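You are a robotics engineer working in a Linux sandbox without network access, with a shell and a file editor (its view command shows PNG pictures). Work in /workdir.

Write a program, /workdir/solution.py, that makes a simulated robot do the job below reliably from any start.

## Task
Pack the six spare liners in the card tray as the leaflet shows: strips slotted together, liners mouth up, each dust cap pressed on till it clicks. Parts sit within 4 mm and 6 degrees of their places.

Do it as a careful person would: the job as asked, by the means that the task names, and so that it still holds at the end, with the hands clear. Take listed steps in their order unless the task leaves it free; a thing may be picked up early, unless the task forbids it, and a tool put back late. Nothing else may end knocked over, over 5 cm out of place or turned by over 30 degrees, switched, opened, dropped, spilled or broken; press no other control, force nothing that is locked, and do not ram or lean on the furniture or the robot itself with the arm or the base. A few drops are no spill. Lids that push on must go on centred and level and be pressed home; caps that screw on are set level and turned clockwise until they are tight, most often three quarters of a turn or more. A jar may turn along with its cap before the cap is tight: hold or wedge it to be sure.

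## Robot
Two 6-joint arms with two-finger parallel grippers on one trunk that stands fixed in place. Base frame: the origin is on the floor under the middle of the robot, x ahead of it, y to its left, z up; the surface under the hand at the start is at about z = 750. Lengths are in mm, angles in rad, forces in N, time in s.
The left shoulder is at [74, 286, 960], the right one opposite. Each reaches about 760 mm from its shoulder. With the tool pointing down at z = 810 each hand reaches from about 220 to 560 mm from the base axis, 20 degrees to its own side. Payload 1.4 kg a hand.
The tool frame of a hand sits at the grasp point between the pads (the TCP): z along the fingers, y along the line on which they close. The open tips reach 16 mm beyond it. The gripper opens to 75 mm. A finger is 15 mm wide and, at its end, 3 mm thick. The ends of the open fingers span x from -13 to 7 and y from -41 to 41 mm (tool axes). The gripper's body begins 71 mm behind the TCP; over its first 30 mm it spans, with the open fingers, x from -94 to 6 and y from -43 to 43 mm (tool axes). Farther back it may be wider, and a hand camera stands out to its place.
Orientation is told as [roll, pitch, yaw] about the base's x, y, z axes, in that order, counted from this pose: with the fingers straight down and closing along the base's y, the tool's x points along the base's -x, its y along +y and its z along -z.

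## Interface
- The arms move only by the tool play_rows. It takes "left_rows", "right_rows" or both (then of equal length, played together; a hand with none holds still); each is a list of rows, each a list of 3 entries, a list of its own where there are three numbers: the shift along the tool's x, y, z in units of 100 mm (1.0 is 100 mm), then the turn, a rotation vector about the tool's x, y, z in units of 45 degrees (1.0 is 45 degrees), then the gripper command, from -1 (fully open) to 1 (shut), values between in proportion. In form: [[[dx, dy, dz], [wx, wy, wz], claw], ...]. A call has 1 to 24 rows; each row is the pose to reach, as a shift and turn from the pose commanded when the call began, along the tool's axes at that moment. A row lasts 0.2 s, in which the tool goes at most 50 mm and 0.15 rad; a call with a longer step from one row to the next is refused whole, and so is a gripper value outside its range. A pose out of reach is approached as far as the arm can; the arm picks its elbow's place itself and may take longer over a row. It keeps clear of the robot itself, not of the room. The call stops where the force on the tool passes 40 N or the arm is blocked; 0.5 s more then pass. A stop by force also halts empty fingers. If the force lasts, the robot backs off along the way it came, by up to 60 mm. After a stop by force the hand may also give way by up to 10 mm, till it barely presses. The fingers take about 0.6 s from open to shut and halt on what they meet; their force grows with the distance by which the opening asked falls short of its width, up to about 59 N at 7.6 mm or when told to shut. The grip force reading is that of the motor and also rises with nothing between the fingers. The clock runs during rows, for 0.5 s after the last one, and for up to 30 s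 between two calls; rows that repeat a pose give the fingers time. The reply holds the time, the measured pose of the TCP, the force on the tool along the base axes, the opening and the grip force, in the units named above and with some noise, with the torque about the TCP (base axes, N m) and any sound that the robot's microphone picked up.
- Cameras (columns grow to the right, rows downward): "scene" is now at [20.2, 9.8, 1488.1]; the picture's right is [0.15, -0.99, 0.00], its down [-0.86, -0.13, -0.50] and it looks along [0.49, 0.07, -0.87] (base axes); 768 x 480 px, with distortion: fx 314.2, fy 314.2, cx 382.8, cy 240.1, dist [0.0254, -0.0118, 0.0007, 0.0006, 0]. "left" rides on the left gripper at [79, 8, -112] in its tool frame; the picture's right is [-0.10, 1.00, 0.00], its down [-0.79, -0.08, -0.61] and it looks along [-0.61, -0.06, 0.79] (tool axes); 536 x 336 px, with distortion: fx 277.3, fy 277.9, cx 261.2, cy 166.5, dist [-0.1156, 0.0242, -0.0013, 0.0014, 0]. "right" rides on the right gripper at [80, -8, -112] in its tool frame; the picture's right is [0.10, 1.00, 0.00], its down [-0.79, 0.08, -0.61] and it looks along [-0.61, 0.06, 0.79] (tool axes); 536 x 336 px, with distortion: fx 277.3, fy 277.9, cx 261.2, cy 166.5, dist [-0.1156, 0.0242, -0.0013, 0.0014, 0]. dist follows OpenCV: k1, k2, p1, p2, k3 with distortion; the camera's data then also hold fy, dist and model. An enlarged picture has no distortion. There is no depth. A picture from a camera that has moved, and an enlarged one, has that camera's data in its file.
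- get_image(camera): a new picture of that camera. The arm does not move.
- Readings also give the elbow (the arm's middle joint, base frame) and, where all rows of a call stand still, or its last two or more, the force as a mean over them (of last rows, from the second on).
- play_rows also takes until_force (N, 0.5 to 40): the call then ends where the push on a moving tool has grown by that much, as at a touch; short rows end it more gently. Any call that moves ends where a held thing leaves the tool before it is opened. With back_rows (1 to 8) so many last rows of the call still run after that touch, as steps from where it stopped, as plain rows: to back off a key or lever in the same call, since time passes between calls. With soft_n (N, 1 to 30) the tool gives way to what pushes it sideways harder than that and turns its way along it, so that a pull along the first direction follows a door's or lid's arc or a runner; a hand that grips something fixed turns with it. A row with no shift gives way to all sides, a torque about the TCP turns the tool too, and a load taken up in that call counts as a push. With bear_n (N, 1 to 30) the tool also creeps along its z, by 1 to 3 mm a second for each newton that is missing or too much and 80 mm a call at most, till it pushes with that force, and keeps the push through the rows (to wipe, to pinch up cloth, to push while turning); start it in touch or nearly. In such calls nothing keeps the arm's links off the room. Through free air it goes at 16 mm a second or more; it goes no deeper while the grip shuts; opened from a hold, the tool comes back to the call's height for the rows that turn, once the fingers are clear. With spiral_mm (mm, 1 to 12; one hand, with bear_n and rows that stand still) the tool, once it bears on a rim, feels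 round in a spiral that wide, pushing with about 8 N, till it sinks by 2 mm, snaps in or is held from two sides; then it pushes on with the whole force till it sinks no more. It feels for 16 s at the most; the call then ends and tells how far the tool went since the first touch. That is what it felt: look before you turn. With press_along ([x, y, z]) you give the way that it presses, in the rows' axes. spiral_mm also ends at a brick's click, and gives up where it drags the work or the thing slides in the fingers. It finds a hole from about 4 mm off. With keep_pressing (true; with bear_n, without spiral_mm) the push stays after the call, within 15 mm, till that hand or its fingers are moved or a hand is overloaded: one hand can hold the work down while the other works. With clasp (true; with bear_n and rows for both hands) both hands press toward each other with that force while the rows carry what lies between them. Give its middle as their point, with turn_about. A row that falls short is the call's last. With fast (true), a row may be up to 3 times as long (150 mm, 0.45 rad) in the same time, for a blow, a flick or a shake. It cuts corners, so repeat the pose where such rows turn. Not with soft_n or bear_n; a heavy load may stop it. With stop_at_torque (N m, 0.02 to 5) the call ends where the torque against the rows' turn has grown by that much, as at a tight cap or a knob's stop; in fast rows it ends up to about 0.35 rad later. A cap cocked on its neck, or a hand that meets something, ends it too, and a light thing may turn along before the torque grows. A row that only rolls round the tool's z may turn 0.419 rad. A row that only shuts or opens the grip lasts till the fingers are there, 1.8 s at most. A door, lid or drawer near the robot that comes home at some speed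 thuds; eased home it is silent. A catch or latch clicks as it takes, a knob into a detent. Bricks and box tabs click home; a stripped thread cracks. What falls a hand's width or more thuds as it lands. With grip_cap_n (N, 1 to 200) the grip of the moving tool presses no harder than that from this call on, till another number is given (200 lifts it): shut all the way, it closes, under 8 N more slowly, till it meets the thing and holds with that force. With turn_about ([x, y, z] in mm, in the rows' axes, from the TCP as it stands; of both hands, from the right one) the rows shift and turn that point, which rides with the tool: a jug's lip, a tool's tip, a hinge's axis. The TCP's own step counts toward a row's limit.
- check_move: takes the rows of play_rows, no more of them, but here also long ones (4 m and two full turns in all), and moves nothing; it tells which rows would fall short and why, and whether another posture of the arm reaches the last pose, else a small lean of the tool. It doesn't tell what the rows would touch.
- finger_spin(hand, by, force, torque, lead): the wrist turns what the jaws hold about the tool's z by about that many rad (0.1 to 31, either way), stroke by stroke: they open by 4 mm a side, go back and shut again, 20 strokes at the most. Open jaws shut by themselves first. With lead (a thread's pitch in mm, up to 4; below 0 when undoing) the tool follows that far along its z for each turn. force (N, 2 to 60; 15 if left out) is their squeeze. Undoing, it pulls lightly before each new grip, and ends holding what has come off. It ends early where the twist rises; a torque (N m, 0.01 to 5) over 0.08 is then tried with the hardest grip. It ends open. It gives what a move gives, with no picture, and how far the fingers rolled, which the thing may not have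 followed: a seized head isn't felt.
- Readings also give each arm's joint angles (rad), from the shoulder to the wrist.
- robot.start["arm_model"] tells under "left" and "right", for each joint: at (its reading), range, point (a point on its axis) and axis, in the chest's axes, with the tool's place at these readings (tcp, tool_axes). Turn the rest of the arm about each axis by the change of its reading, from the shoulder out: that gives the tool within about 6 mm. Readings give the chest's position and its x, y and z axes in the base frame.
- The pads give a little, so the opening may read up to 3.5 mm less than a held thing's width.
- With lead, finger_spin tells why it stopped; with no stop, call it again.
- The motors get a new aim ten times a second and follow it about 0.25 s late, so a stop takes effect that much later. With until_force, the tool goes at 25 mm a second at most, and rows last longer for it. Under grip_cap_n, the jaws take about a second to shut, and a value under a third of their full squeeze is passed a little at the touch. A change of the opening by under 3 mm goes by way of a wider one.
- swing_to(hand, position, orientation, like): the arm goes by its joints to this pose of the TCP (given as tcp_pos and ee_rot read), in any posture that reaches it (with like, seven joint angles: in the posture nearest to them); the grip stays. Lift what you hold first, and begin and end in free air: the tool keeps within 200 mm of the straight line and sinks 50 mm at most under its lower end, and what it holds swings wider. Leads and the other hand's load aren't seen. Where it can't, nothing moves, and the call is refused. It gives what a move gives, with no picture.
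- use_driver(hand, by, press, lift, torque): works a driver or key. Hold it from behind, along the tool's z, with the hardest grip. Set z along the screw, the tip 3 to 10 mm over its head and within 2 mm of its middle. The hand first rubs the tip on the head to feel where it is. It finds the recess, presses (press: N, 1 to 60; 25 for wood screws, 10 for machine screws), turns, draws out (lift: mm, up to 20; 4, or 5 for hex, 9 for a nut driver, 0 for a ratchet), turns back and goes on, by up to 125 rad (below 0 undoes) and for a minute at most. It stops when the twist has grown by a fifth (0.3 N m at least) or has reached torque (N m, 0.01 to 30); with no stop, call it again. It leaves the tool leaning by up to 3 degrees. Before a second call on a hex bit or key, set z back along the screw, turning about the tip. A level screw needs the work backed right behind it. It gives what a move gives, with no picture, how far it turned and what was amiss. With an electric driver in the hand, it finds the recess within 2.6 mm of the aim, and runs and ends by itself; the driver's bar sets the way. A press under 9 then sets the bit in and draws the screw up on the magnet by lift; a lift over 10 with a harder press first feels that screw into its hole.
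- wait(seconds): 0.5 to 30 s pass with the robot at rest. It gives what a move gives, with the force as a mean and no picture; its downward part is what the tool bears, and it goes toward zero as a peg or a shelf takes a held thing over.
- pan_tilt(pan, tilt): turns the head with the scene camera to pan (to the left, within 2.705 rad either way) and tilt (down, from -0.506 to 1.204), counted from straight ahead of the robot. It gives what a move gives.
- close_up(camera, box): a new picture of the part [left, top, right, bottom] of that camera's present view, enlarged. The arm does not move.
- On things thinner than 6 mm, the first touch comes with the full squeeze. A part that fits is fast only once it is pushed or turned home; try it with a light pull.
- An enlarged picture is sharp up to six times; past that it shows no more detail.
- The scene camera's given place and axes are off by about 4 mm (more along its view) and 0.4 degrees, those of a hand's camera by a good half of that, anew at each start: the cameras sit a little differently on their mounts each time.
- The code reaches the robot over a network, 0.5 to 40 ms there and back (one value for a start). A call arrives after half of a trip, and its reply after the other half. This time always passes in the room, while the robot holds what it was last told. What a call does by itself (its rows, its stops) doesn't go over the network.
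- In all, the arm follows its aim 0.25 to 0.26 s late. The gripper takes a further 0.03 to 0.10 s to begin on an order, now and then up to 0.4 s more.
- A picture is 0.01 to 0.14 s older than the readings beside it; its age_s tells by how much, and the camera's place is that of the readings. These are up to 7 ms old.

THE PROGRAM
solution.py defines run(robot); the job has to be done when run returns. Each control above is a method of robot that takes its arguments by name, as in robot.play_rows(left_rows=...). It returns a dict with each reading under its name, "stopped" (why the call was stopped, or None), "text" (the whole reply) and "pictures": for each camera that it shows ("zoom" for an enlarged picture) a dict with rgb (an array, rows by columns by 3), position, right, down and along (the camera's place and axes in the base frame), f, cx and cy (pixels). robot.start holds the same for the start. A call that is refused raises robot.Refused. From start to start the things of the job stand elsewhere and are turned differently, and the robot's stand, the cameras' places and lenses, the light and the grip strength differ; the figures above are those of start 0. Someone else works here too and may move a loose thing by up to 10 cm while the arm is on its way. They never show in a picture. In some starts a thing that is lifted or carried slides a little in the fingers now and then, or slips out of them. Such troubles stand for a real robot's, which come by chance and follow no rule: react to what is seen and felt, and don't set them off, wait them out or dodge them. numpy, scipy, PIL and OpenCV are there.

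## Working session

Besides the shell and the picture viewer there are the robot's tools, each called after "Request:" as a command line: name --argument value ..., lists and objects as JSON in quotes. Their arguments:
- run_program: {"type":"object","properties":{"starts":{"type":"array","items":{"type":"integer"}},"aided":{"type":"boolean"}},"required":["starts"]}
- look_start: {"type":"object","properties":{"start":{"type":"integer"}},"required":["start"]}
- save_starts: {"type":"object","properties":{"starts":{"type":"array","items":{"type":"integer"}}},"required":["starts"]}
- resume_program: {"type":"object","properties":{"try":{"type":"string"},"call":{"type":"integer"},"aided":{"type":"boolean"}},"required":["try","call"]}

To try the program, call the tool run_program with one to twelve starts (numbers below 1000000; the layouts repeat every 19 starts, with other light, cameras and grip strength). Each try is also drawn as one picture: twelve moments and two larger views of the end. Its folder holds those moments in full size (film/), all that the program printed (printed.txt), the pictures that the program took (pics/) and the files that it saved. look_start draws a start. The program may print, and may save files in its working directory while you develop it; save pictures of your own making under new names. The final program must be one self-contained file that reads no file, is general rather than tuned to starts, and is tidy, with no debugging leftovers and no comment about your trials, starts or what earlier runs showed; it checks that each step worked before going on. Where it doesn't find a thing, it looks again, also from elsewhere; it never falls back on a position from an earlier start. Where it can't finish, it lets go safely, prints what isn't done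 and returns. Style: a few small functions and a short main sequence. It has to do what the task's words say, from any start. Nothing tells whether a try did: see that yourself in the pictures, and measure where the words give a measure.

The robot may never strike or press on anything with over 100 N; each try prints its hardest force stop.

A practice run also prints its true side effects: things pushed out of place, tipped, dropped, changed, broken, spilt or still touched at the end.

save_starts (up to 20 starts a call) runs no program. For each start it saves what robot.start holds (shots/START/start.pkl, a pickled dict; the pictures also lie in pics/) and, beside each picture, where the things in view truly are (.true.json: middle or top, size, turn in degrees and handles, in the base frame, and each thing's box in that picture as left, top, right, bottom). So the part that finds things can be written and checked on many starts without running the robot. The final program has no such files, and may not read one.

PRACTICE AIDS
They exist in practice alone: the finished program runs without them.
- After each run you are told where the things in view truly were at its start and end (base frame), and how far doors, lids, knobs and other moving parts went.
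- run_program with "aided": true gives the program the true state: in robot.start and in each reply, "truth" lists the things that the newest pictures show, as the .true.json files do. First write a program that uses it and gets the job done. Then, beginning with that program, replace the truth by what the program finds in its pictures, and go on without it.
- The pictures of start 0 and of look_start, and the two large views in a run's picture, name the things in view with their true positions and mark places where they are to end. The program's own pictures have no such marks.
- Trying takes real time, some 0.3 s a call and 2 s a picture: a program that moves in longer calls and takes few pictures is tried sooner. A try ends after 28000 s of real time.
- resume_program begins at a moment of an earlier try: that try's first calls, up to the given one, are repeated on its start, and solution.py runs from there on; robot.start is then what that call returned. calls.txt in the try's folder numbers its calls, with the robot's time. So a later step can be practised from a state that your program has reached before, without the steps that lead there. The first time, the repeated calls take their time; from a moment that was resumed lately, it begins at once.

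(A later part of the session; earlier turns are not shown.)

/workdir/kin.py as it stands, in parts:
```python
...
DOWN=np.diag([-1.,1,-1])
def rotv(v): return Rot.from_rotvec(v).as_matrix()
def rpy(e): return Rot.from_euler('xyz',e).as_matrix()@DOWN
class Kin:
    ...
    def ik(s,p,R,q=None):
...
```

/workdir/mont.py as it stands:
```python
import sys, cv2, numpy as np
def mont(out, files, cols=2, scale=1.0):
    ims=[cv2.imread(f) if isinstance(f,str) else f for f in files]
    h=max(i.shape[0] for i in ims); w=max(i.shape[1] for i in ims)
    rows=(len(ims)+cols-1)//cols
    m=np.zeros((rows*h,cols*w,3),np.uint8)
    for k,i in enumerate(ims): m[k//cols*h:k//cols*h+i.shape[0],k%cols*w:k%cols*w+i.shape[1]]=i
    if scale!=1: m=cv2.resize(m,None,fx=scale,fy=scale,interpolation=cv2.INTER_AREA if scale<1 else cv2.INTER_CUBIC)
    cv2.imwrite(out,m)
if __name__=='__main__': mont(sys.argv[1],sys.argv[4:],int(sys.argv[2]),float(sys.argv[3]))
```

View /workdir/v/a.png

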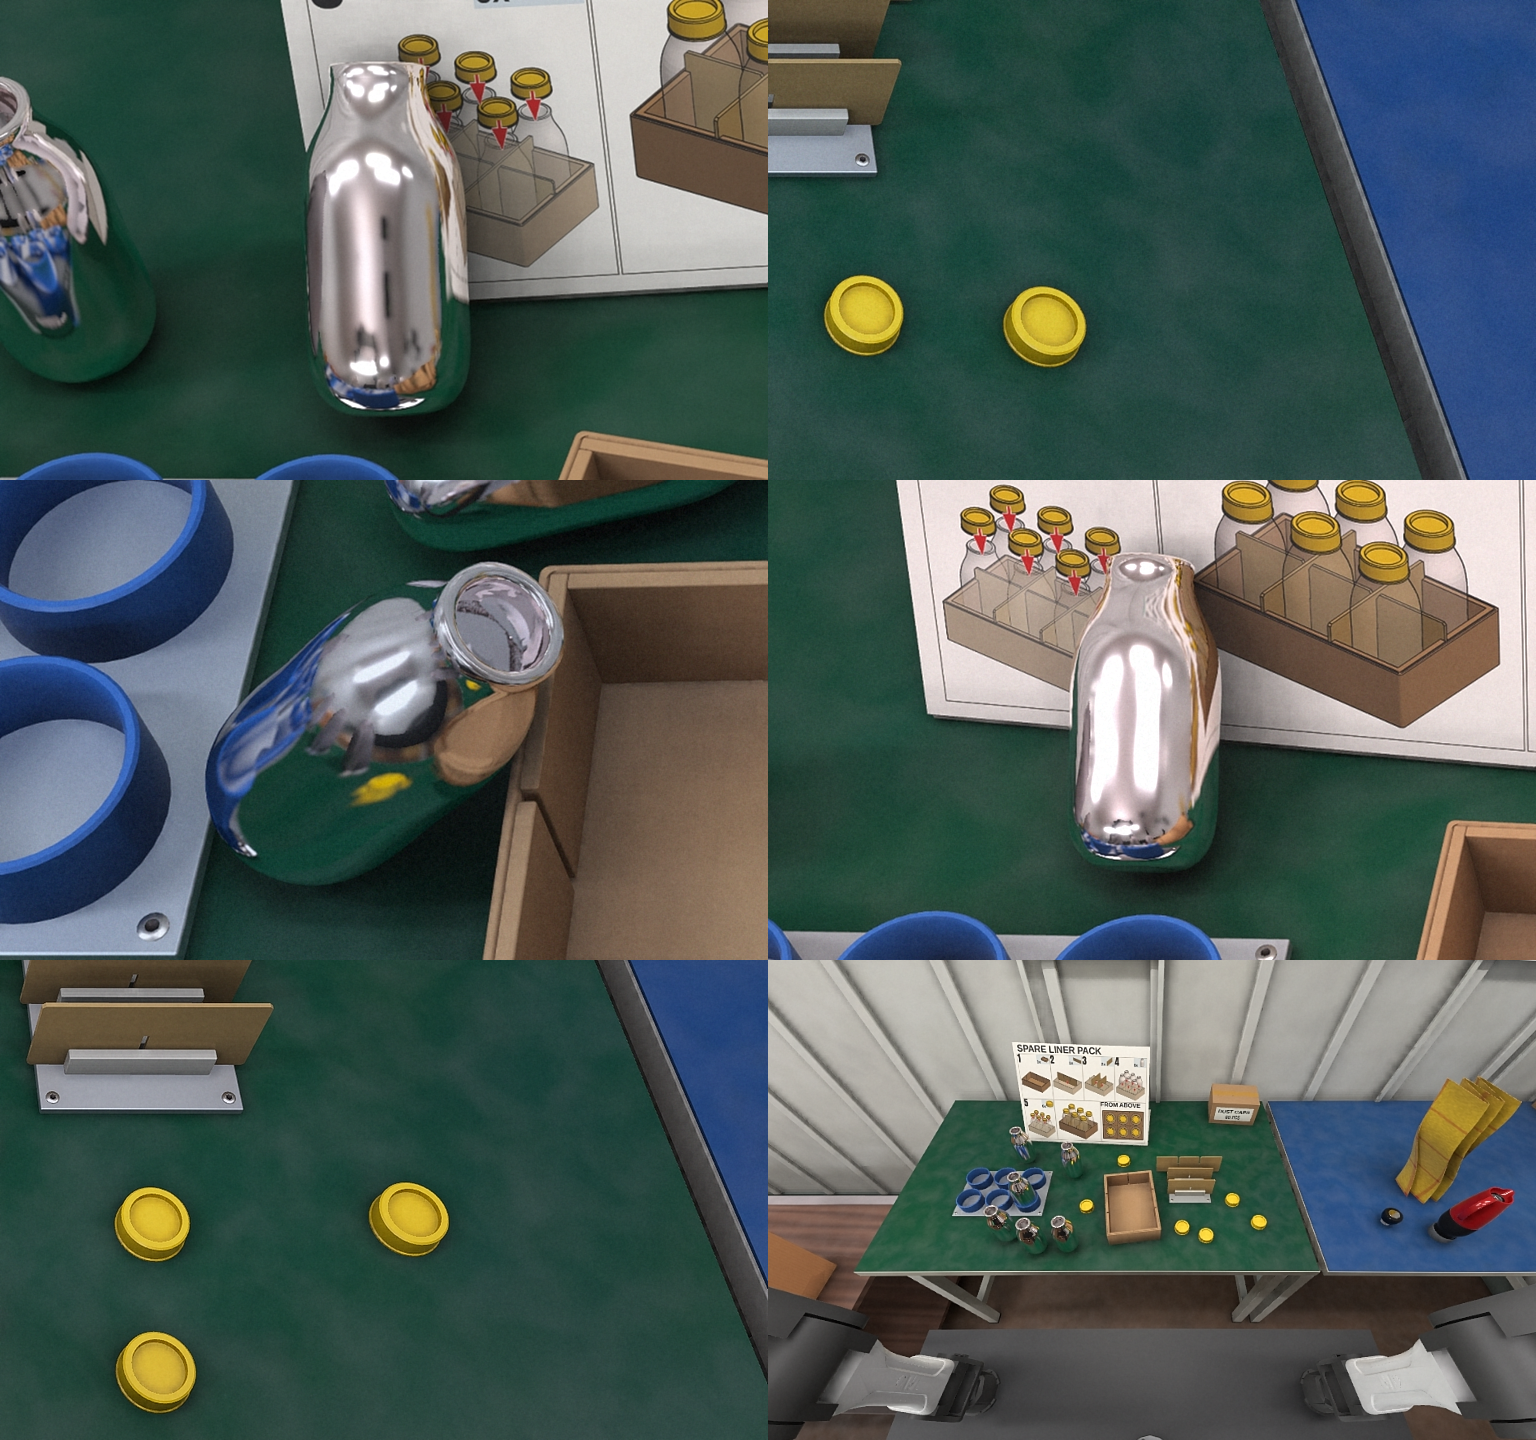

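View /workdir/runs/004_start10/film.png

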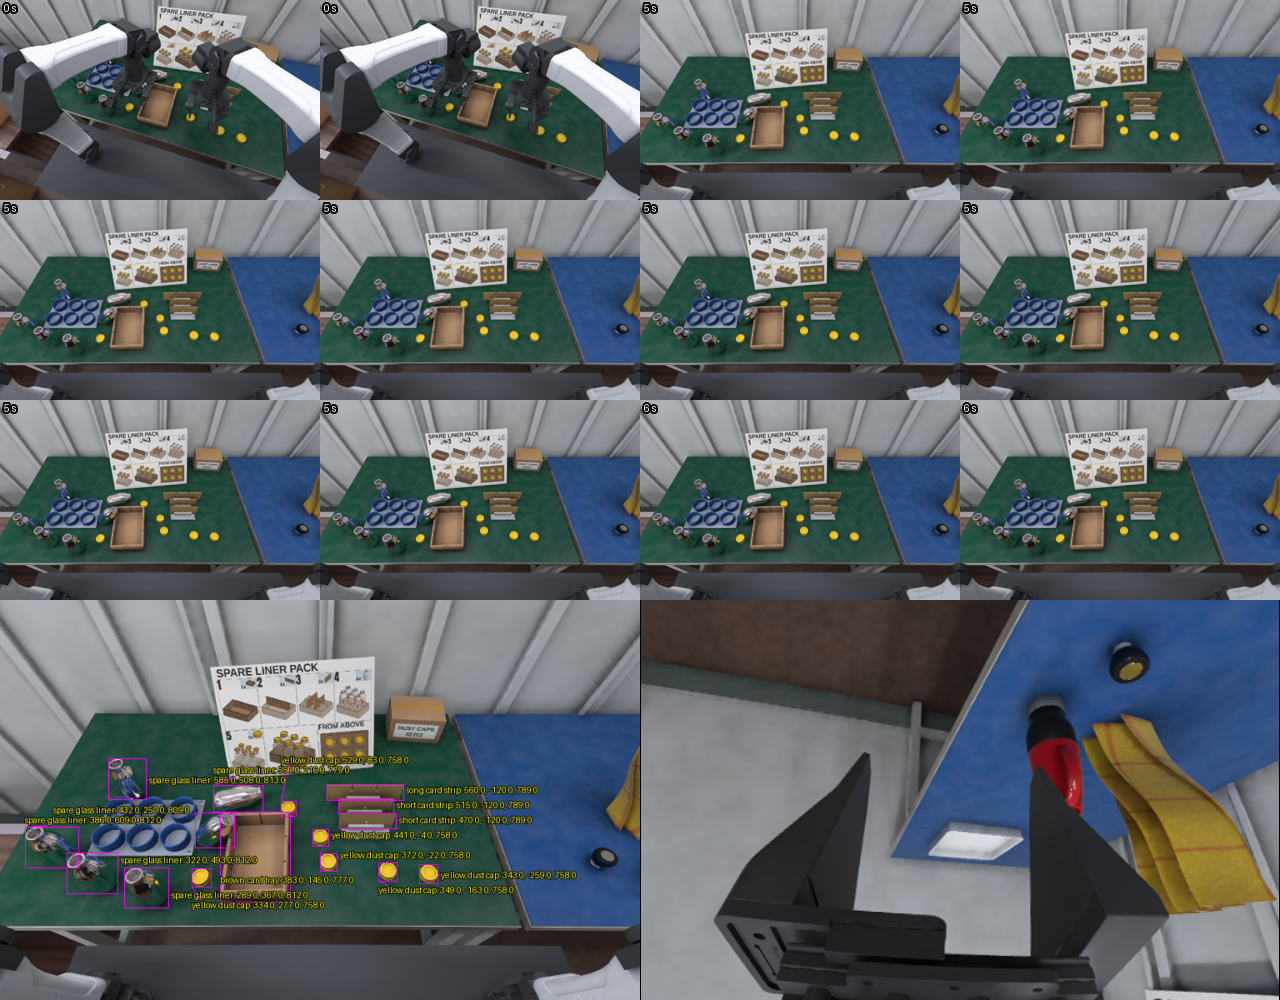

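Request:
run_program --starts '[2,12,15,17,18,9,14]' --aided true

```text
start 2: the program ran to its end; ended at 5 s after 14 calls; force stops 0; side effects: none; picture: runs/005_start2/film.png
truly, at the start (base frame, mm): brown card tray middle [544.0, 88.0, 777.0], turned -100.0 degrees; long card strip middle [610.0, -170.0, 789.0], turned -90.0 degrees; short card strip middle [520.0, -170.0, 789.0], turned -90.0 degrees; short card strip middle [565.0, -170.0, 789.0], turned -90.0 degrees; spare glass liner middle [337.0, 311.0, 812.0], turned -23.0 degrees; spare glass liner middle [633.0, 370.0, 813.0], turned -150.0 degrees; spare glass liner middle [368.0, 141.0, 812.0], turned -41.0 degrees; spare glass liner middle [532.0, 546.0, 813.0], turned 129.0 degrees; spare glass liner middle [367.0, 413.0, 812.0], turned -169.0 degrees; spare glass liner middle [375.0, 225.0, 778.0], turned -84.0 degrees; yellow dust cap middle [352.0, 0.0, 758.0], turned -156.0 degrees; yellow dust cap middle [368.0, -231.0, 758.0], turned 160.0 degrees; yellow dust cap middle [363.0, -74.0, 758.0], turned -167.0 degrees; yellow dust cap middle [506.0, -284.0, 758.0], turned -28.0 degrees; yellow dust cap middle [688.0, -217.0, 758.0], turned -164.0 degrees; yellow dust cap middle [305.0, -152.0, 758.0], turned 83.0 degrees
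truly, at the end (base frame, mm): brown card tray middle [544.0, 88.0, 777.0], turned -100.0 degrees; long card strip middle [610.0, -170.0, 789.0], turned -90.0 degrees; short card strip middle [520.0, -170.0, 789.0], turned -90.0 degrees; short card strip middle [565.0, -170.0, 789.0], turned -90.0 degrees; spare glass liner middle [337.0, 311.0, 812.0], turned -23.0 degrees; spare glass liner middle [633.0, 370.0, 813.0], turned -150.0 degrees; spare glass liner middle [368.0, 141.0, 812.0], turned -41.0 degrees; spare glass liner middle [532.0, 546.0, 813.0], turned 129.0 degrees; spare glass liner middle [367.0, 413.0, 812.0], turned -169.0 degrees; spare glass liner middle [375.0, 225.0, 778.0], turned -84.0 degrees; yellow dust cap middle [352.0, 0.0, 758.0], turned -156.0 degrees; yellow dust cap middle [368.0, -231.0, 758.0], turned 160.0 degrees; yellow dust cap middle [363.0, -74.0, 758.0], turned -167.0 degrees; yellow dust cap middle [506.0, -284.0, 758.0], turned -28.0 degrees; yellow dust cap middle [688.0, -217.0, 758.0], turned -164.0 degrees; yellow dust cap middle [305.0, -152.0, 758.0], turned 83.0 degrees
3.233403444290161
5.124797105789185
16.398710250854492
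2.40 times; it has an f, cx and cy of its own (480, 768, 3) /workdir/runs/005_start2

start 12: the program ran to its end; ended at 5 s after 14 calls; force stops 0; side effects: none; picture: runs/005_start12/film.png
truly, at the start (base frame, mm): brown card tray middle [479.0, 26.0, 777.0], turned 82.0 degrees; long card strip middle [610.0, -270.0, 789.0], turned -90.0 degrees; short card strip middle [520.0, -270.0, 789.0], turned -90.0 degrees; short card strip middle [565.0, -270.0, 789.0], turned -90.0 degrees; spare glass liner middle [363.0, 362.0, 812.0], turned 133.0 degrees; spare glass liner middle [661.0, 121.0, 812.0], turned 179.0 degrees; spare glass liner middle [311.0, 91.0, 812.0], turned -89.0 degrees; spare glass liner middle [598.0, 472.0, 812.0], turned -88.0 degrees; spare glass liner middle [356.0, 197.0, 812.0], turned -174.0 degrees; spare glass liner middle [700.0, 255.0, 778.0], turned -89.0 degrees; yellow dust cap middle [549.0, -157.0, 758.0], turned 79.0 degrees; yellow dust cap middle [330.0, -209.0, 758.0], turned -163.0 degrees; yellow dust cap middle [440.0, -205.0, 758.0], turned -59.0 degrees; yellow dust cap middle [324.0, -41.0, 758.0], turned -35.0 degrees; yellow dust cap middle [464.0, -453.0, 758.0], turned -169.0 degrees; yellow dust cap middle [502.0, -386.0, 758.0], turned -42.0 degrees
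truly, at the end (base frame, mm): brown card tray middle [479.0, 26.0, 777.0], turned 82.0 degrees; long card strip middle [610.0, -270.0, 789.0], turned -90.0 degrees; short card strip middle [520.0, -270.0, 789.0], turned -90.0 degrees; short card strip middle [565.0, -270.0, 789.0], turned -90.0 degrees; spare glass liner middle [363.0, 362.0, 812.0], turned 133.0 degrees; spare glass liner middle [661.0, 121.0, 812.0], turned 179.0 degrees; spare glass liner middle [311.0, 91.0, 812.0], turned -89.0 degrees; spare glass liner middle [598.0, 472.0, 812.0], turned -88.0 degrees; spare glass liner middle [356.0, 197.0, 812.0], turned -174.0 degrees; spare glass liner middle [700.0, 255.0, 778.0], turned -89.0 degrees; yellow dust cap middle [549.0, -157.0, 758.0], turned 79.0 degrees; yellow dust cap middle [330.0, -209.0, 758.0], turned -163.0 degrees; yellow dust cap middle [440.0, -205.0, 758.0], turned -59.0 degrees; yellow dust cap middle [324.0, -41.0, 758.0], turned -35.0 degrees; yellow dust cap middle [464.0, -453.0, 758.0], turned -169.0 degrees; yellow dust cap middle [502.0, -386.0, 758.0], turned -42.0 degrees
3.1488046646118164
5.050457715988159
16.3916654586792
2.41 times; it has an f, cx and cy of its own (480, 768, 3) /workdir/runs/005_start12

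start 15: the program ran to its end; ended at 5 s after 14 calls; force stops 0; side effects: none; picture: runs/005_start15/film.png
truly, at the start (base frame, mm): brown card tray middle [445.0, 110.0, 777.0], turned -90.0 degrees; long card strip middle [560.0, -170.0, 789.0], turned -90.0 degrees; short card strip middle [470.0, -170.0, 789.0], turned -90.0 degrees; short card strip middle [515.0, -170.0, 789.0], turned -90.0 degrees; spare glass liner middle [441.0, 617.0, 812.0], turned 8.0 degrees; spare glass liner middle [608.0, 251.0, 812.0], turned 74.0 degrees; spare glass liner middle [301.0, 268.0, 779.0], turned 90.0 degrees; spare glass liner middle [677.0, 507.0, 812.0], turned 17.0 degrees; spare glass liner middle [320.0, 406.0, 812.0], turned -85.0 degrees; spare glass liner middle [698.0, 392.0, 812.0], turned -107.0 degrees; yellow dust cap middle [421.0, -64.0, 758.0], turned -119.0 degrees; yellow dust cap middle [319.0, -181.0, 758.0], turned 160.0 degrees; yellow dust cap middle [315.0, -30.0, 758.0], turned 71.0 degrees; yellow dust cap middle [357.0, -294.0, 758.0], turned -3.0 degrees; yellow dust cap middle [573.0, 19.0, 758.0], turned 57.0 degrees; yellow dust cap middle [271.0, 158.0, 758.0], turned 105.0 degrees
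truly, at the end (base frame, mm): brown card tray middle [445.0, 110.0, 777.0], turned -90.0 degrees; long card strip middle [560.0, -170.0, 789.0], turned -90.0 degrees; short card strip middle [470.0, -170.0, 789.0], turned -90.0 degrees; short card strip middle [515.0, -170.0, 789.0], turned -90.0 degrees; spare glass liner middle [441.0, 617.0, 812.0], turned 8.0 degrees; spare glass liner middle [608.0, 251.0, 812.0], turned 74.0 degrees; spare glass liner middle [301.0, 268.0, 779.0], turned 90.0 degrees; spare glass liner middle [677.0, 507.0, 812.0], turned 17.0 degrees; spare glass liner middle [320.0, 406.0, 812.0], turned -85.0 degrees; spare glass liner middle [698.0, 392.0, 812.0], turned -107.0 degrees; yellow dust cap middle [421.0, -64.0, 758.0], turned -119.0 degrees; yellow dust cap middle [319.0, -181.0, 758.0], turned 160.0 degrees; yellow dust cap middle [315.0, -30.0, 758.0], turned 71.0 degrees; yellow dust cap middle [357.0, -294.0, 758.0], turned -3.0 degrees; yellow dust cap middle [573.0, 19.0, 758.0], turned 57.0 degrees; yellow dust cap middle [271.0, 158.0, 758.0], turned 105.0 degrees
3.5035901069641113
4.974288702011108
13.620336771011353
2.41 times; it has an f, cx and cy of its own (480, 768, 3) /workdir/runs/005_start15

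start 17: the program ran to its end; ended at 5 s after 14 calls; force stops 0; side effects: none; picture: runs/005_start17/film.png
truly, at the start (base frame, mm): brown card tray middle [493.0, 74.0, 777.0], turned -15.0 degrees; long card strip middle [560.0, -220.0, 789.0], turned -90.0 degrees; short card strip middle [470.0, -220.0, 789.0], turned -90.0 degrees; short card strip middle [515.0, -220.0, 789.0], turned -90.0 degrees; spare glass liner middle [312.0, 150.0, 812.0], turned 129.0 degrees; spare glass liner middle [322.0, 328.0, 812.0], turned 49.0 degrees; spare glass liner middle [609.0, 487.0, 812.0], turned 29.0 degrees; spare glass liner middle [641.0, 387.0, 812.0], turned -5.0 degrees; spare glass liner middle [504.0, 564.0, 779.0], turned 178.0 degrees; spare glass liner middle [516.0, 258.0, 818.0], turned -90.0 degrees; yellow dust cap middle [348.0, -276.0, 758.0], turned 91.0 degrees; yellow dust cap middle [394.0, -58.0, 758.0], turned 177.0 degrees; yellow dust cap middle [282.0, 68.0, 758.0], turned -8.0 degrees; yellow dust cap middle [378.0, -376.0, 758.0], turned 152.0 degrees; yellow dust cap middle [635.0, -112.0, 758.0], turned 57.0 degrees; yellow dust cap middle [473.0, -77.0, 758.0], turned -35.0 degrees
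truly, at the end (base frame, mm): brown card tray middle [493.0, 74.0, 777.0], turned -15.0 degrees; long card strip middle [560.0, -220.0, 789.0], turned -90.0 degrees; short card strip middle [470.0, -220.0, 789.0], turned -90.0 degrees; short card strip middle [515.0, -220.0, 789.0], turned -90.0 degrees; spare glass liner middle [312.0, 150.0, 812.0], turned 129.0 degrees; spare glass liner middle [322.0, 328.0, 812.0], turned 49.0 degrees; spare glass liner middle [609.0, 487.0, 812.0], turned 29.0 degrees; spare glass liner middle [641.0, 387.0, 812.0], turned -5.0 degrees; spare glass liner middle [504.0, 564.0, 779.0], turned 178.0 degrees; spare glass liner middle [516.0, 258.0, 818.0], turned -90.0 degrees; yellow dust cap middle [348.0, -276.0, 758.0], turned 91.0 degrees; yellow dust cap middle [394.0, -58.0, 758.0], turned 177.0 degrees; yellow dust cap middle [282.0, 68.0, 758.0], turned -8.0 degrees; yellow dust cap middle [378.0, -376.0, 758.0], turned 152.0 degrees; yellow dust cap middle [635.0, -112.0, 758.0], turned 57.0 degrees; yellow dust cap middle [473.0, -77.0, 758.0], turned -35.0 degrees
3.8320577144622803
5.564996957778931
16.65836501121521
2.40 times; it has an f, cx and cy of its own (480, 768, 3) /workdir/runs/005_start17

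start 18: the program ran to its end; ended at 5 s after 14 calls; force stops 0; side effects: none; picture: runs/005_start18/film.png
truly, at the start (base frame, mm): brown card tray middle [516.0, 82.0, 777.0], turned -135.0 degrees; long card strip middle [610.0, -220.0, 789.0], turned -90.0 degrees; short card strip middle [520.0, -220.0, 789.0], turned -90.0 degrees; short card strip middle [565.0, -220.0, 789.0], turned -90.0 degrees; spare glass liner middle [529.0, 546.0, 812.0], turned -72.0 degrees; spare glass liner middle [678.0, 458.0, 812.0], turned 35.0 degrees; spare glass liner middle [484.0, 258.0, 818.0], turned -90.0 degrees; spare glass liner middle [357.0, 416.0, 779.0], turned 84.0 degrees; spare glass liner middle [338.0, 182.0, 812.0], turned -170.0 degrees; spare glass liner middle [344.0, 344.0, 812.0], turned -8.0 degrees; yellow dust cap middle [305.0, -165.0, 758.0], turned 161.0 degrees; yellow dust cap middle [406.0, -142.0, 758.0], turned -45.0 degrees; yellow dust cap middle [523.0, -80.0, 758.0], turned -87.0 degrees; yellow dust cap middle [327.0, -31.0, 758.0], turned -99.0 degrees; yellow dust cap middle [364.0, -245.0, 758.0], turned 95.0 degrees; yellow dust cap middle [353.0, 65.0, 758.0], turned -173.0 degrees
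truly, at the end (base frame, mm): brown card tray middle [516.0, 82.0, 777.0], turned -135.0 degrees; long card strip middle [610.0, -220.0, 789.0], turned -90.0 degrees; short card strip middle [520.0, -220.0, 789.0], turned -90.0 degrees; short card strip middle [565.0, -220.0, 789.0], turned -90.0 degrees; spare glass liner middle [529.0, 546.0, 812.0], turned -72.0 degrees; spare glass liner middle [678.0, 458.0, 812.0], turned 35.0 degrees; spare glass liner middle [484.0, 258.0, 818.0], turned -90.0 degrees; spare glass liner middle [357.0, 416.0, 779.0], turned 84.0 degrees; spare glass liner middle [338.0, 182.0, 812.0], turned -170.0 degrees; spare glass liner middle [344.0, 344.0, 812.0], turned -8.0 degrees; yellow dust cap middle [305.0, -165.0, 758.0], turned 161.0 degrees; yellow dust cap middle [406.0, -142.0, 758.0], turned -45.0 degrees; yellow dust cap middle [523.0, -80.0, 758.0], turned -87.0 degrees; yellow dust cap middle [327.0, -31.0, 758.0], turned -99.0 degrees; yellow dust cap middle [364.0, -245.0, 758.0], turned 95.0 degrees; yellow dust cap middle [353.0, 65.0, 758.0], turned -173.0 degrees
3.312793254852295
4.8276047706604
12.85470986366272
2.41 times; it has an f, cx and cy of its own (480, 768, 3) /workdir/runs/005_start18

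start 9: the program ran to its end; ended at 5 s after 13 calls; force stops 0; side effects: none; picture: runs/005_start9/film.png
truly, at the start (base frame, mm): brown card tray middle [371.0, 138.0, 777.0], turned 90.0 degrees; long card strip middle [510.0, -170.0, 789.0], turned -90.0 degrees; short card strip middle [420.0, -170.0, 789.0], turned -90.0 degrees; short card strip middle [465.0, -170.0, 789.0], turned -90.0 degrees; spare glass liner middle [264.0, 376.0, 812.0], turned 169.0 degrees; spare glass liner middle [246.0, 163.0, 812.0], turned 75.0 degrees; spare glass liner middle [641.0, 453.0, 812.0], turned -153.0 degrees; spare glass liner middle [466.0, 390.0, 818.0], turned -90.0 degrees; spare glass liner middle [466.0, 308.0, 818.0], turned -90.0 degrees; yellow dust cap middle [325.0, -156.0, 758.0], turned 19.0 degrees; yellow dust cap middle [467.0, -15.0, 758.0], turned -54.0 degrees; yellow dust cap middle [348.0, -38.0, 758.0], turned -167.0 degrees; yellow dust cap middle [534.0, 102.0, 758.0], turned -16.0 degrees; yellow dust cap middle [323.0, -278.0, 758.0], turned -67.0 degrees; yellow dust cap middle [557.0, 25.0, 758.0], turned -163.0 degrees; leaflet middle [730.0, 110.0, 883.0], turned -97.0 degrees
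truly, at the end (base frame, mm): brown card tray middle [371.0, 138.0, 777.0], turned 90.0 degrees; long card strip middle [510.0, -170.0, 789.0], turned -90.0 degrees; short card strip middle [420.0, -170.0, 789.0], turned -90.0 degrees; short card strip middle [465.0, -170.0, 789.0], turned -90.0 degrees; spare glass liner middle [365.0, 618.0, 812.0], turned -101.0 degrees; spare glass liner middle [264.0, 376.0, 812.0], turned 169.0 degrees; spare glass liner middle [246.0, 163.0, 812.0], turned 75.0 degrees; spare glass liner middle [641.0, 453.0, 812.0], turned -153.0 degrees; spare glass liner middle [466.0, 390.0, 818.0], turned -90.0 degrees; spare glass liner middle [466.0, 308.0, 818.0], turned -90.0 degrees; yellow dust cap middle [325.0, -156.0, 758.0], turned 19.0 degrees; yellow dust cap middle [467.0, -15.0, 758.0], turned -54.0 degrees; yellow dust cap middle [348.0, -38.0, 758.0], turned -167.0 degrees; yellow dust cap middle [534.0, 102.0, 758.0], turned -16.0 degrees; yellow dust cap middle [323.0, -278.0, 758.0], turned -67.0 degrees; yellow dust cap middle [557.0, 25.0, 758.0], turned -163.0 degrees
4.1913487911224365
6.902336597442627
17.04457664489746
2.41 times; it has an f, cx and cy of its own (480, 768, 3) /workdir/runs/005_start9

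start 14: the program ran to its end; ended at 5 s after 13 calls; force stops 0; side effects: none; picture: runs/005_start14/film.png
truly, at the start (base frame, mm): brown card tray middle [453.0, 74.0, 777.0], turned -174.0 degrees; long card strip middle [610.0, -120.0, 789.0], turned -90.0 degrees; short card strip middle [520.0, -120.0, 789.0], turned -90.0 degrees; short card strip middle [565.0, -120.0, 789.0], turned -90.0 degrees; spare glass liner middle [439.0, 212.0, 812.0], turned 9.0 degrees; spare glass liner middle [354.0, 314.0, 812.0], turned -36.0 degrees; spare glass liner middle [383.0, 441.0, 812.0], turned -91.0 degrees; spare glass liner middle [531.0, 219.0, 812.0], turned 121.0 degrees; spare glass liner middle [632.0, 543.0, 813.0], turned -137.0 degrees; yellow dust cap middle [613.0, 134.0, 758.0], turned -63.0 degrees; yellow dust cap middle [328.0, -90.0, 758.0], turned 137.0 degrees; yellow dust cap middle [545.0, -236.0, 758.0], turned 116.0 degrees; yellow dust cap middle [739.0, -128.0, 758.0], turned 147.0 degrees; yellow dust cap middle [370.0, -176.0, 758.0], turned 120.0 degrees; yellow dust cap middle [449.0, -225.0, 758.0], turned 125.0 degrees; small red jug middle [381.0, -789.0, 842.0], turned -70.0 degrees
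truly, at the end (base frame, mm): brown card tray middle [453.0, 74.0, 777.0], turned -174.0 degrees; long card strip middle [610.0, -120.0, 789.0], turned -90.0 degrees; short card strip middle [520.0, -120.0, 789.0], turned -90.0 degrees; short card strip middle [565.0, -120.0, 789.0], turned -90.0 degrees; spare glass liner middle [714.0, 427.0, 812.0], turned 64.0 degrees; spare glass liner middle [439.0, 212.0, 812.0], turned 9.0 degrees; spare glass liner middle [354.0, 314.0, 812.0], turned -36.0 degrees; spare glass liner middle [383.0, 441.0, 812.0], turned -91.0 degrees; spare glass liner middle [531.0, 219.0, 812.0], turned 121.0 degrees; spare glass liner middle [632.0, 543.0, 813.0], turned -137.0 degrees; yellow dust cap middle [613.0, 134.0, 758.0], turned -63.0 degrees; yellow dust cap middle [328.0, -90.0, 758.0], turned 137.0 degrees; yellow dust cap middle [545.0, -236.0, 758.0], turned 116.0 degrees; yellow dust cap middle [739.0, -128.0, 758.0], turned 147.0 degrees; yellow dust cap middle [370.0, -176.0, 758.0], turned 120.0 degrees; yellow dust cap middle [449.0, -225.0, 758.0], turned 125.0 degrees
3.2007534503936768
4.812226057052612
12.03437352180481
2.41 times; it has an f, cx and cy of its own (480, 768, 3) /workdir/runs/005_start14
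```

```bash
cd /workdir; cat > /tmp/a.py <<'E'
import sys; sys.path.insert(0,'/workdir')
from mont import *; import glob
ims=[]
for s in (2,7,10,12,15,17,18,9):
    i=cv2.imread(glob.glob(f'runs/00[45]_start{s}/pics/004_scene.png')[0])[130:380,90:590]
    i=cv2.resize(i,None,fx=1.6,fy=1.6,interpolation=cv2.INTER_CUBIC); cv2.putText(i,str(s),(5,30),0,1,(0,0,255),2); ims.append(i)
mont('v/a.png',ims,2)
E
python3 /tmp/a.py; ls -l --time-style=full-iso runs/005*/truth.pkl
```

```text
-rw-r--r-- 1 agent agent 2131 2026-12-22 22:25:06.707280116 +0000 runs/005_start12/truth.pkl
-rw-r--r-- 1 agent agent 2131 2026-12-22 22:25:36.291166263 +0000 runs/005_start14/truth.pkl
-rw-r--r-- 1 agent agent 2131 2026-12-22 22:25:37.074572009 +0000 runs/005_start15/truth.pkl
-rw-r--r-- 1 agent agent 2131 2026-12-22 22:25:06.915254742 +0000 runs/005_start17/truth.pkl
-rw-r--r-- 1 agent agent 2131 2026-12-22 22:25:36.601636334 +0000 runs/005_start18/truth.pkl
-rw-r--r-- 1 agent agent 2131 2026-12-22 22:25:06.755081202 +0000 runs/005_start2/truth.pkl
-rw-r--r-- 1 agent agent 2131 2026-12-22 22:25:06.579874205 +0000 runs/005_start9/truth.pklTraceback (most recent call last):
  File "/tmp/a.py", line 5, in <module>
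    i=cv2.imread(glob.glob(f'runs/00[45]_start{s}/pics/004_scene.png')[0])[130:380,90:590]
                 ~~~~~~~~~~~~~~~~~~~~~~~~~~~~~~~~~~~~~~~~~~~~~~~~~~~~~^^^
IndexError: list index out of range
```

View /workdir/v/a.png

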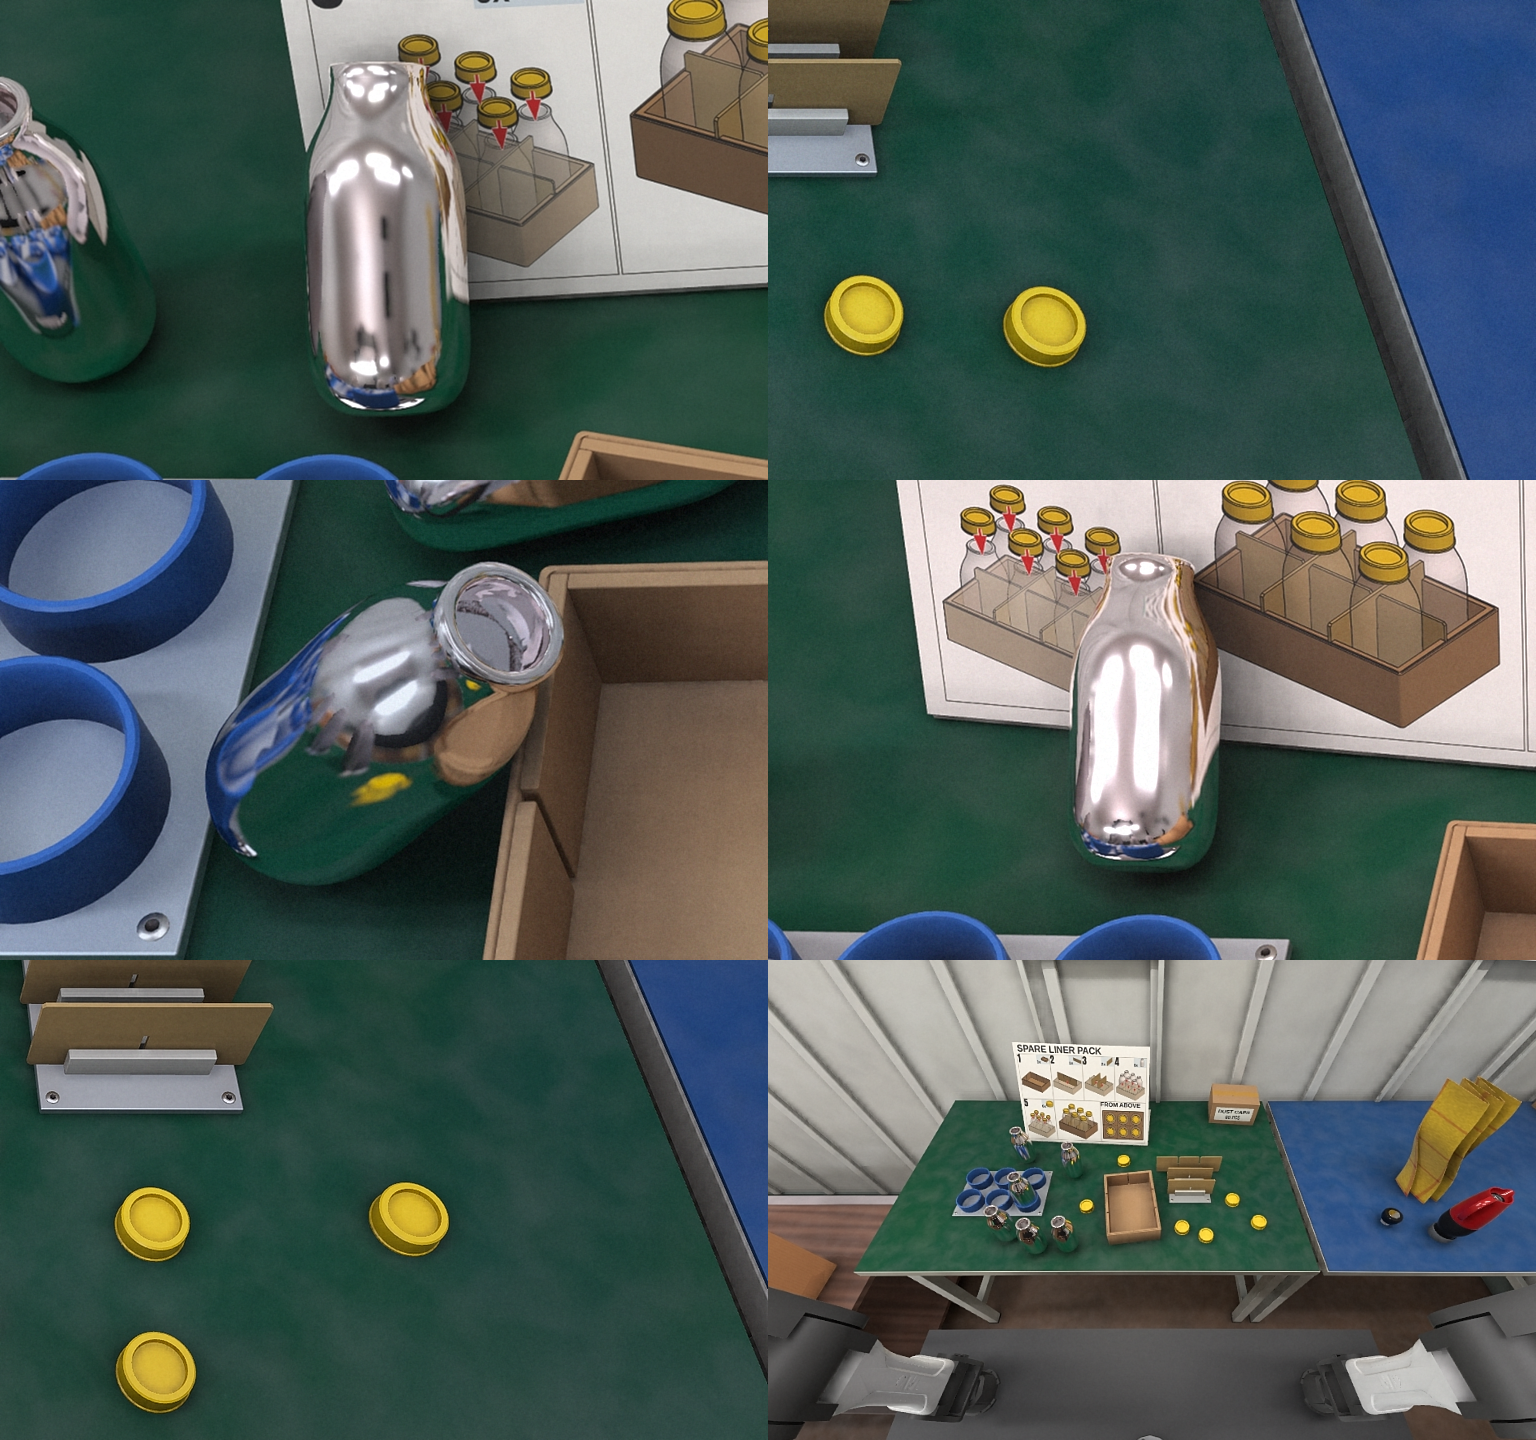

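```bash
cd /workdir; ls runs/004_start7/pics runs/005_start2/pics | grep png | tr '\n' ' '; sed -i 's#pics/004_scene.png#pics/00[3-9]_scene.png#' /tmp/a.py; python3 /tmp/a.py; cat runs/004_start7/calls.txt | head -5
```

```text
000_left.png 000_right.png 000_scene.png 005_scene.png 006_zoom.png 007_zoom.png 008_zoom.png 009_zoom.png 010_zoom.png 011_zoom.png 012_zoom.png 013_zoom.png 014_zoom.png 015_zoom.png 000_left.png 000_right.png 000_scene.png 004_scene.png 005_zoom.png 006_zoom.png 007_zoom.png 008_zoom.png 009_zoom.png 010_zoom.png 011_zoom.png 012_zoom.png 013_zoom.png 014_zoom.png 1 2.2 s swing_to
2 4.2 s swing_to
3 5.3 s pan_tilt
4 5.3 s get_image
5 5.4 s close_up
```

View /workdir/v/a.png

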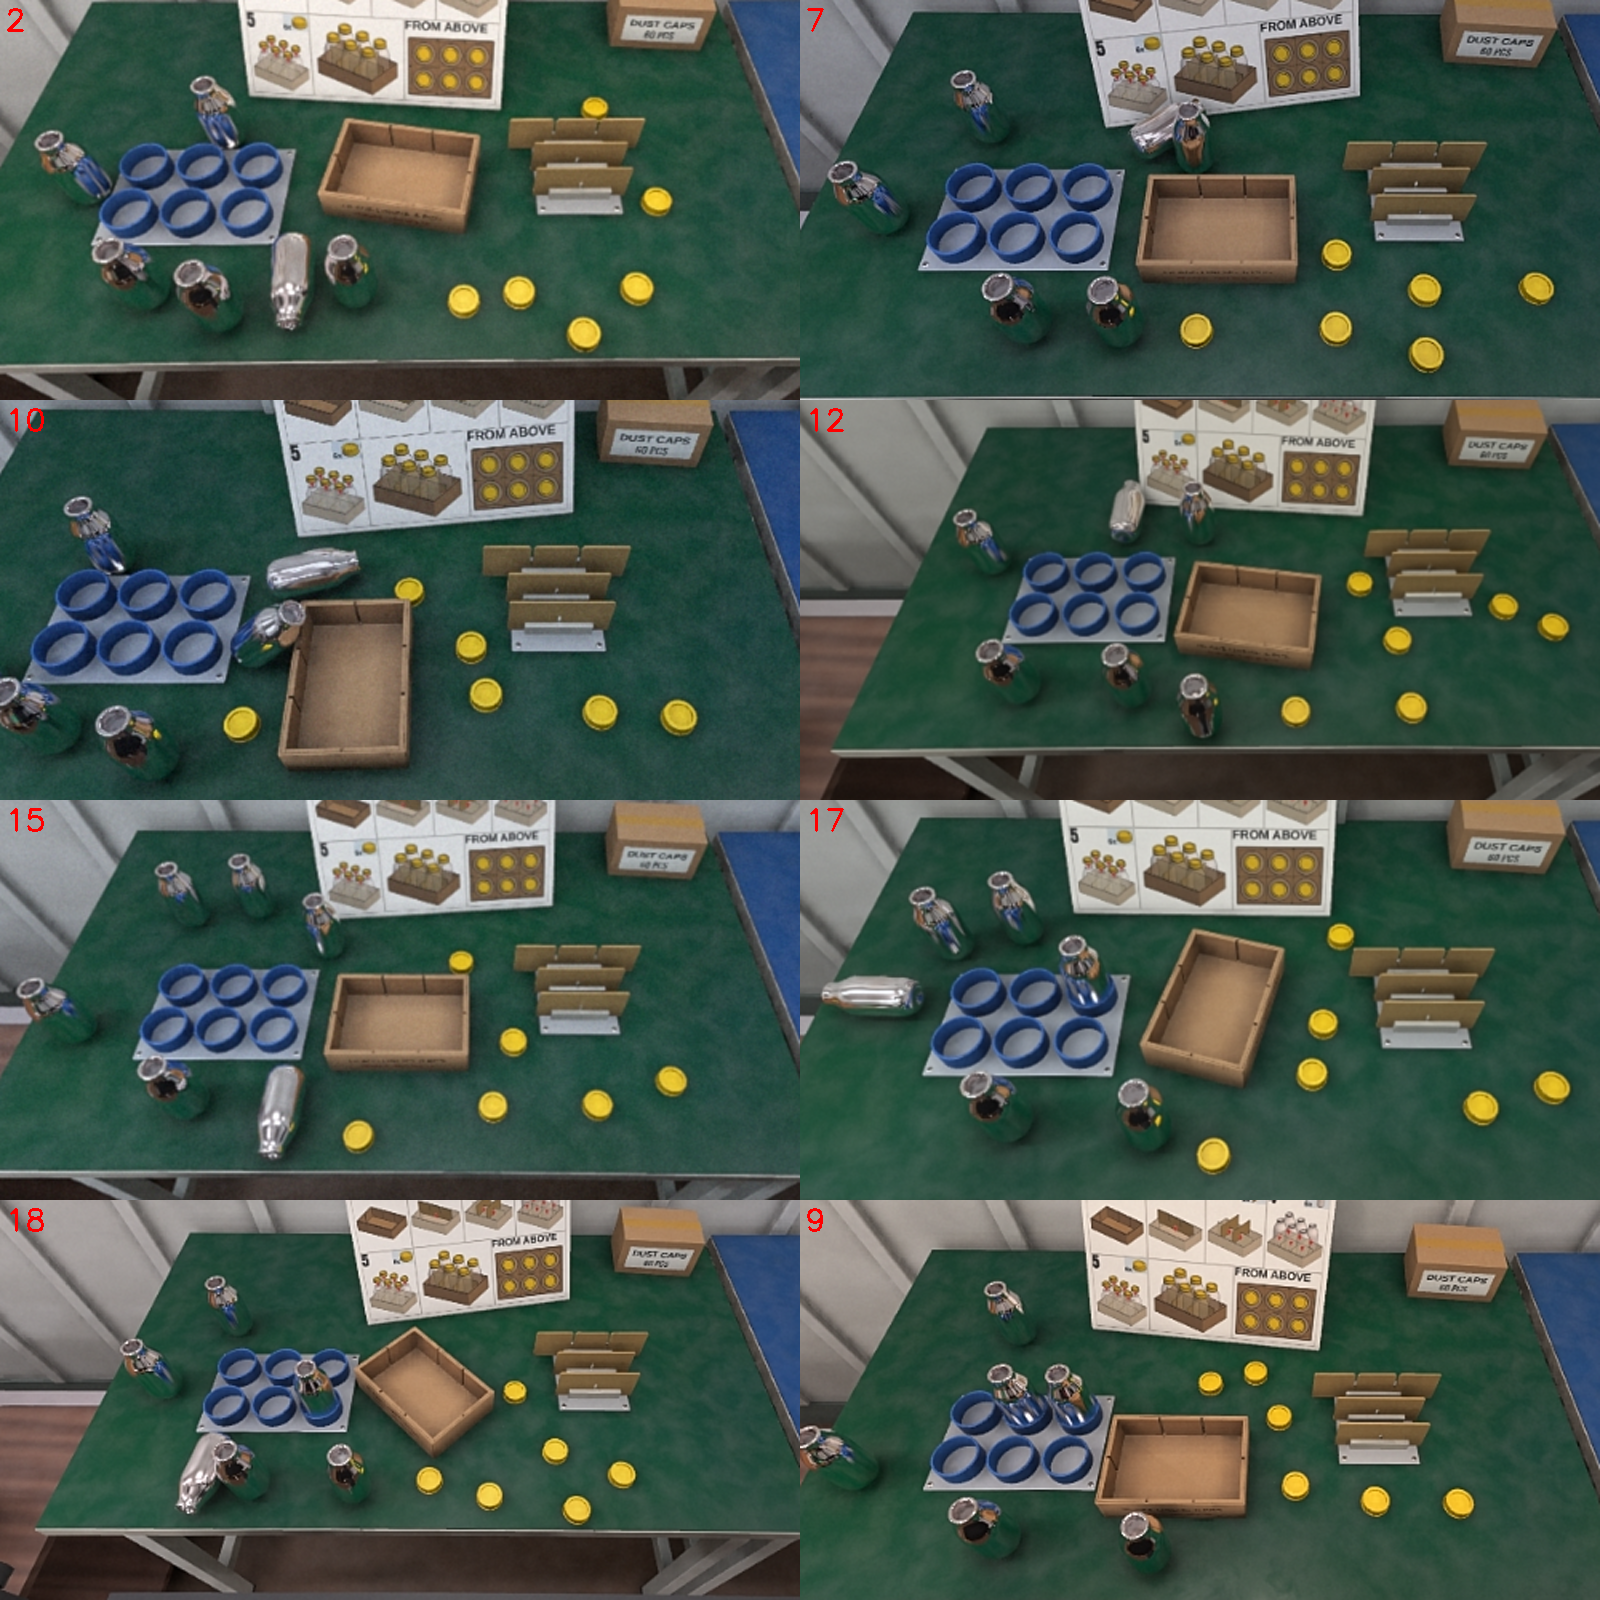

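```bash
cd /workdir; cat > solution.py <<'E'
import numpy as np, cv2, pickle, time, os, sys
sys.path.insert(0,'/workdir')
from kin import *
np.set_printoptions(precision=2,suppress=True,linewidth=150)
def eul(R): return Rot.from_matrix(R@DOWN).as_euler('xyz')
def run(robot):
    out=open('log.txt','w')
    def P(*a): print(*a,file=out,flush=True)
    t0=time.time(); rng=np.random.default_rng(1)
    park=lambda s,g: robot.swing_to(hand=s,position=[100,600*g,1050],orientation=[0,-0.5,1.4*g])
    park('left',1); park('right',-1)
    r=robot.pan_tilt(pan=0.0,tilt=0.95)
    r=robot.get_image(camera='scene')
    c=r['pictures']['scene']; T=r['truth']
    def px(p):
        d=np.array(p)-c['position']; return c['cx']+c['f']*d@c['right']/(d@c['along']), c['cy']+c['f']*d@c['down']/(d@c['along'])
    def zoom(p,w):
        u,v=px(p); h=w*480/768
        return robot.close_up(camera='scene',box=[u-w/2,v-h/2,u+w/2,v+h/2])['pictures']['zoom']
    tr=np.array([t for t in T if 'tray' in t['name']][0]['centre'])
    data=dict(start=robot.start,truth=T,scene=c,tray=zoom(tr,160),obs=[])
    for side,g in (('left',1),('right',-1)):
        K=Kin(robot.start,side); n=0
        while n<16:
            base=np.arctan2(tr[1]-300*g,tr[0]-60)
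            R=rotv([0,0,base])@rotv([rng.uniform(-.5,.5),rng.uniform(-.8,0.1),0])@DOWN@rotv([0,0,rng.uniform(-1.8,1.8)])
            look=R@np.array([-0.3,0,0.95]); cam=tr-look*rng.uniform(260,400)
            p=cam-R@np.array([79,0,-112])
            q=K.ik(p,R,np.array([0,.5,1.5,1,1.57,0]))
            if q is None or p[2]<920 or cam[2]<950 or p[0]>560: continue
            try: r=robot.swing_to(hand=side,position=p.tolist(),orientation=eul(R).tolist())
            except robot.Refused as e: P('refused',e); continue
            n+=1
            r2=robot.wait(seconds=1)
            pic=robot.get_image(camera=side)['pictures'][side]
            qq=np.array(r2[side+'_joint angles'])[[0,1,3,4,5,6]]
            P(side,p,np.array(r[side+'_tcp_pos'])-p,np.array(r2[side+'_tcp_pos'])-p,np.degrees(qq-q),r2[side+'_force'],round(time.time()-t0,1))
            data['obs'].append(dict(side=side,p=p,R=R,q=q,r={k:v for k,v in r2.items() if k!='pictures'},pic=pic,zoom=zoom(p-R[:,2]*60,240) if n%4==0 else None))
        park(side,g)
    pickle.dump(data,open('data.pkl','wb'))
    side='right'; p=np.array([380,-200,930.]); R=rpy([0,-.4,0]); K=Kin(robot.start,side)
    r=robot.swing_to(hand=side,position=p.tolist(),orientation=eul(R).tolist())
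    P(robot.check_move(right_rows=[[[0,0,0.1],[0,0,0],-1],[[-5,0,0.1],[0,0,0],-1]]))
    for ax in range(3):
        for d in [1.5]*6+[-1.5]*8:
            v=np.eye(3)[ax]*d; p=p+v
            r=robot.play_rows(right_rows=[[(R.T@v/100).tolist(),[0,0,0],-1]])
            qq=np.array(r[side+'_joint angles'])[[0,1,3,4,5,6]]
            P(p,r['right_tcp_pos'],np.degrees(qq-K.ik(p,R,qq)),r['right_force'],r['time'],round(time.time()-t0,1),list(r['pictures']))
E
```

```text
(no output)
```

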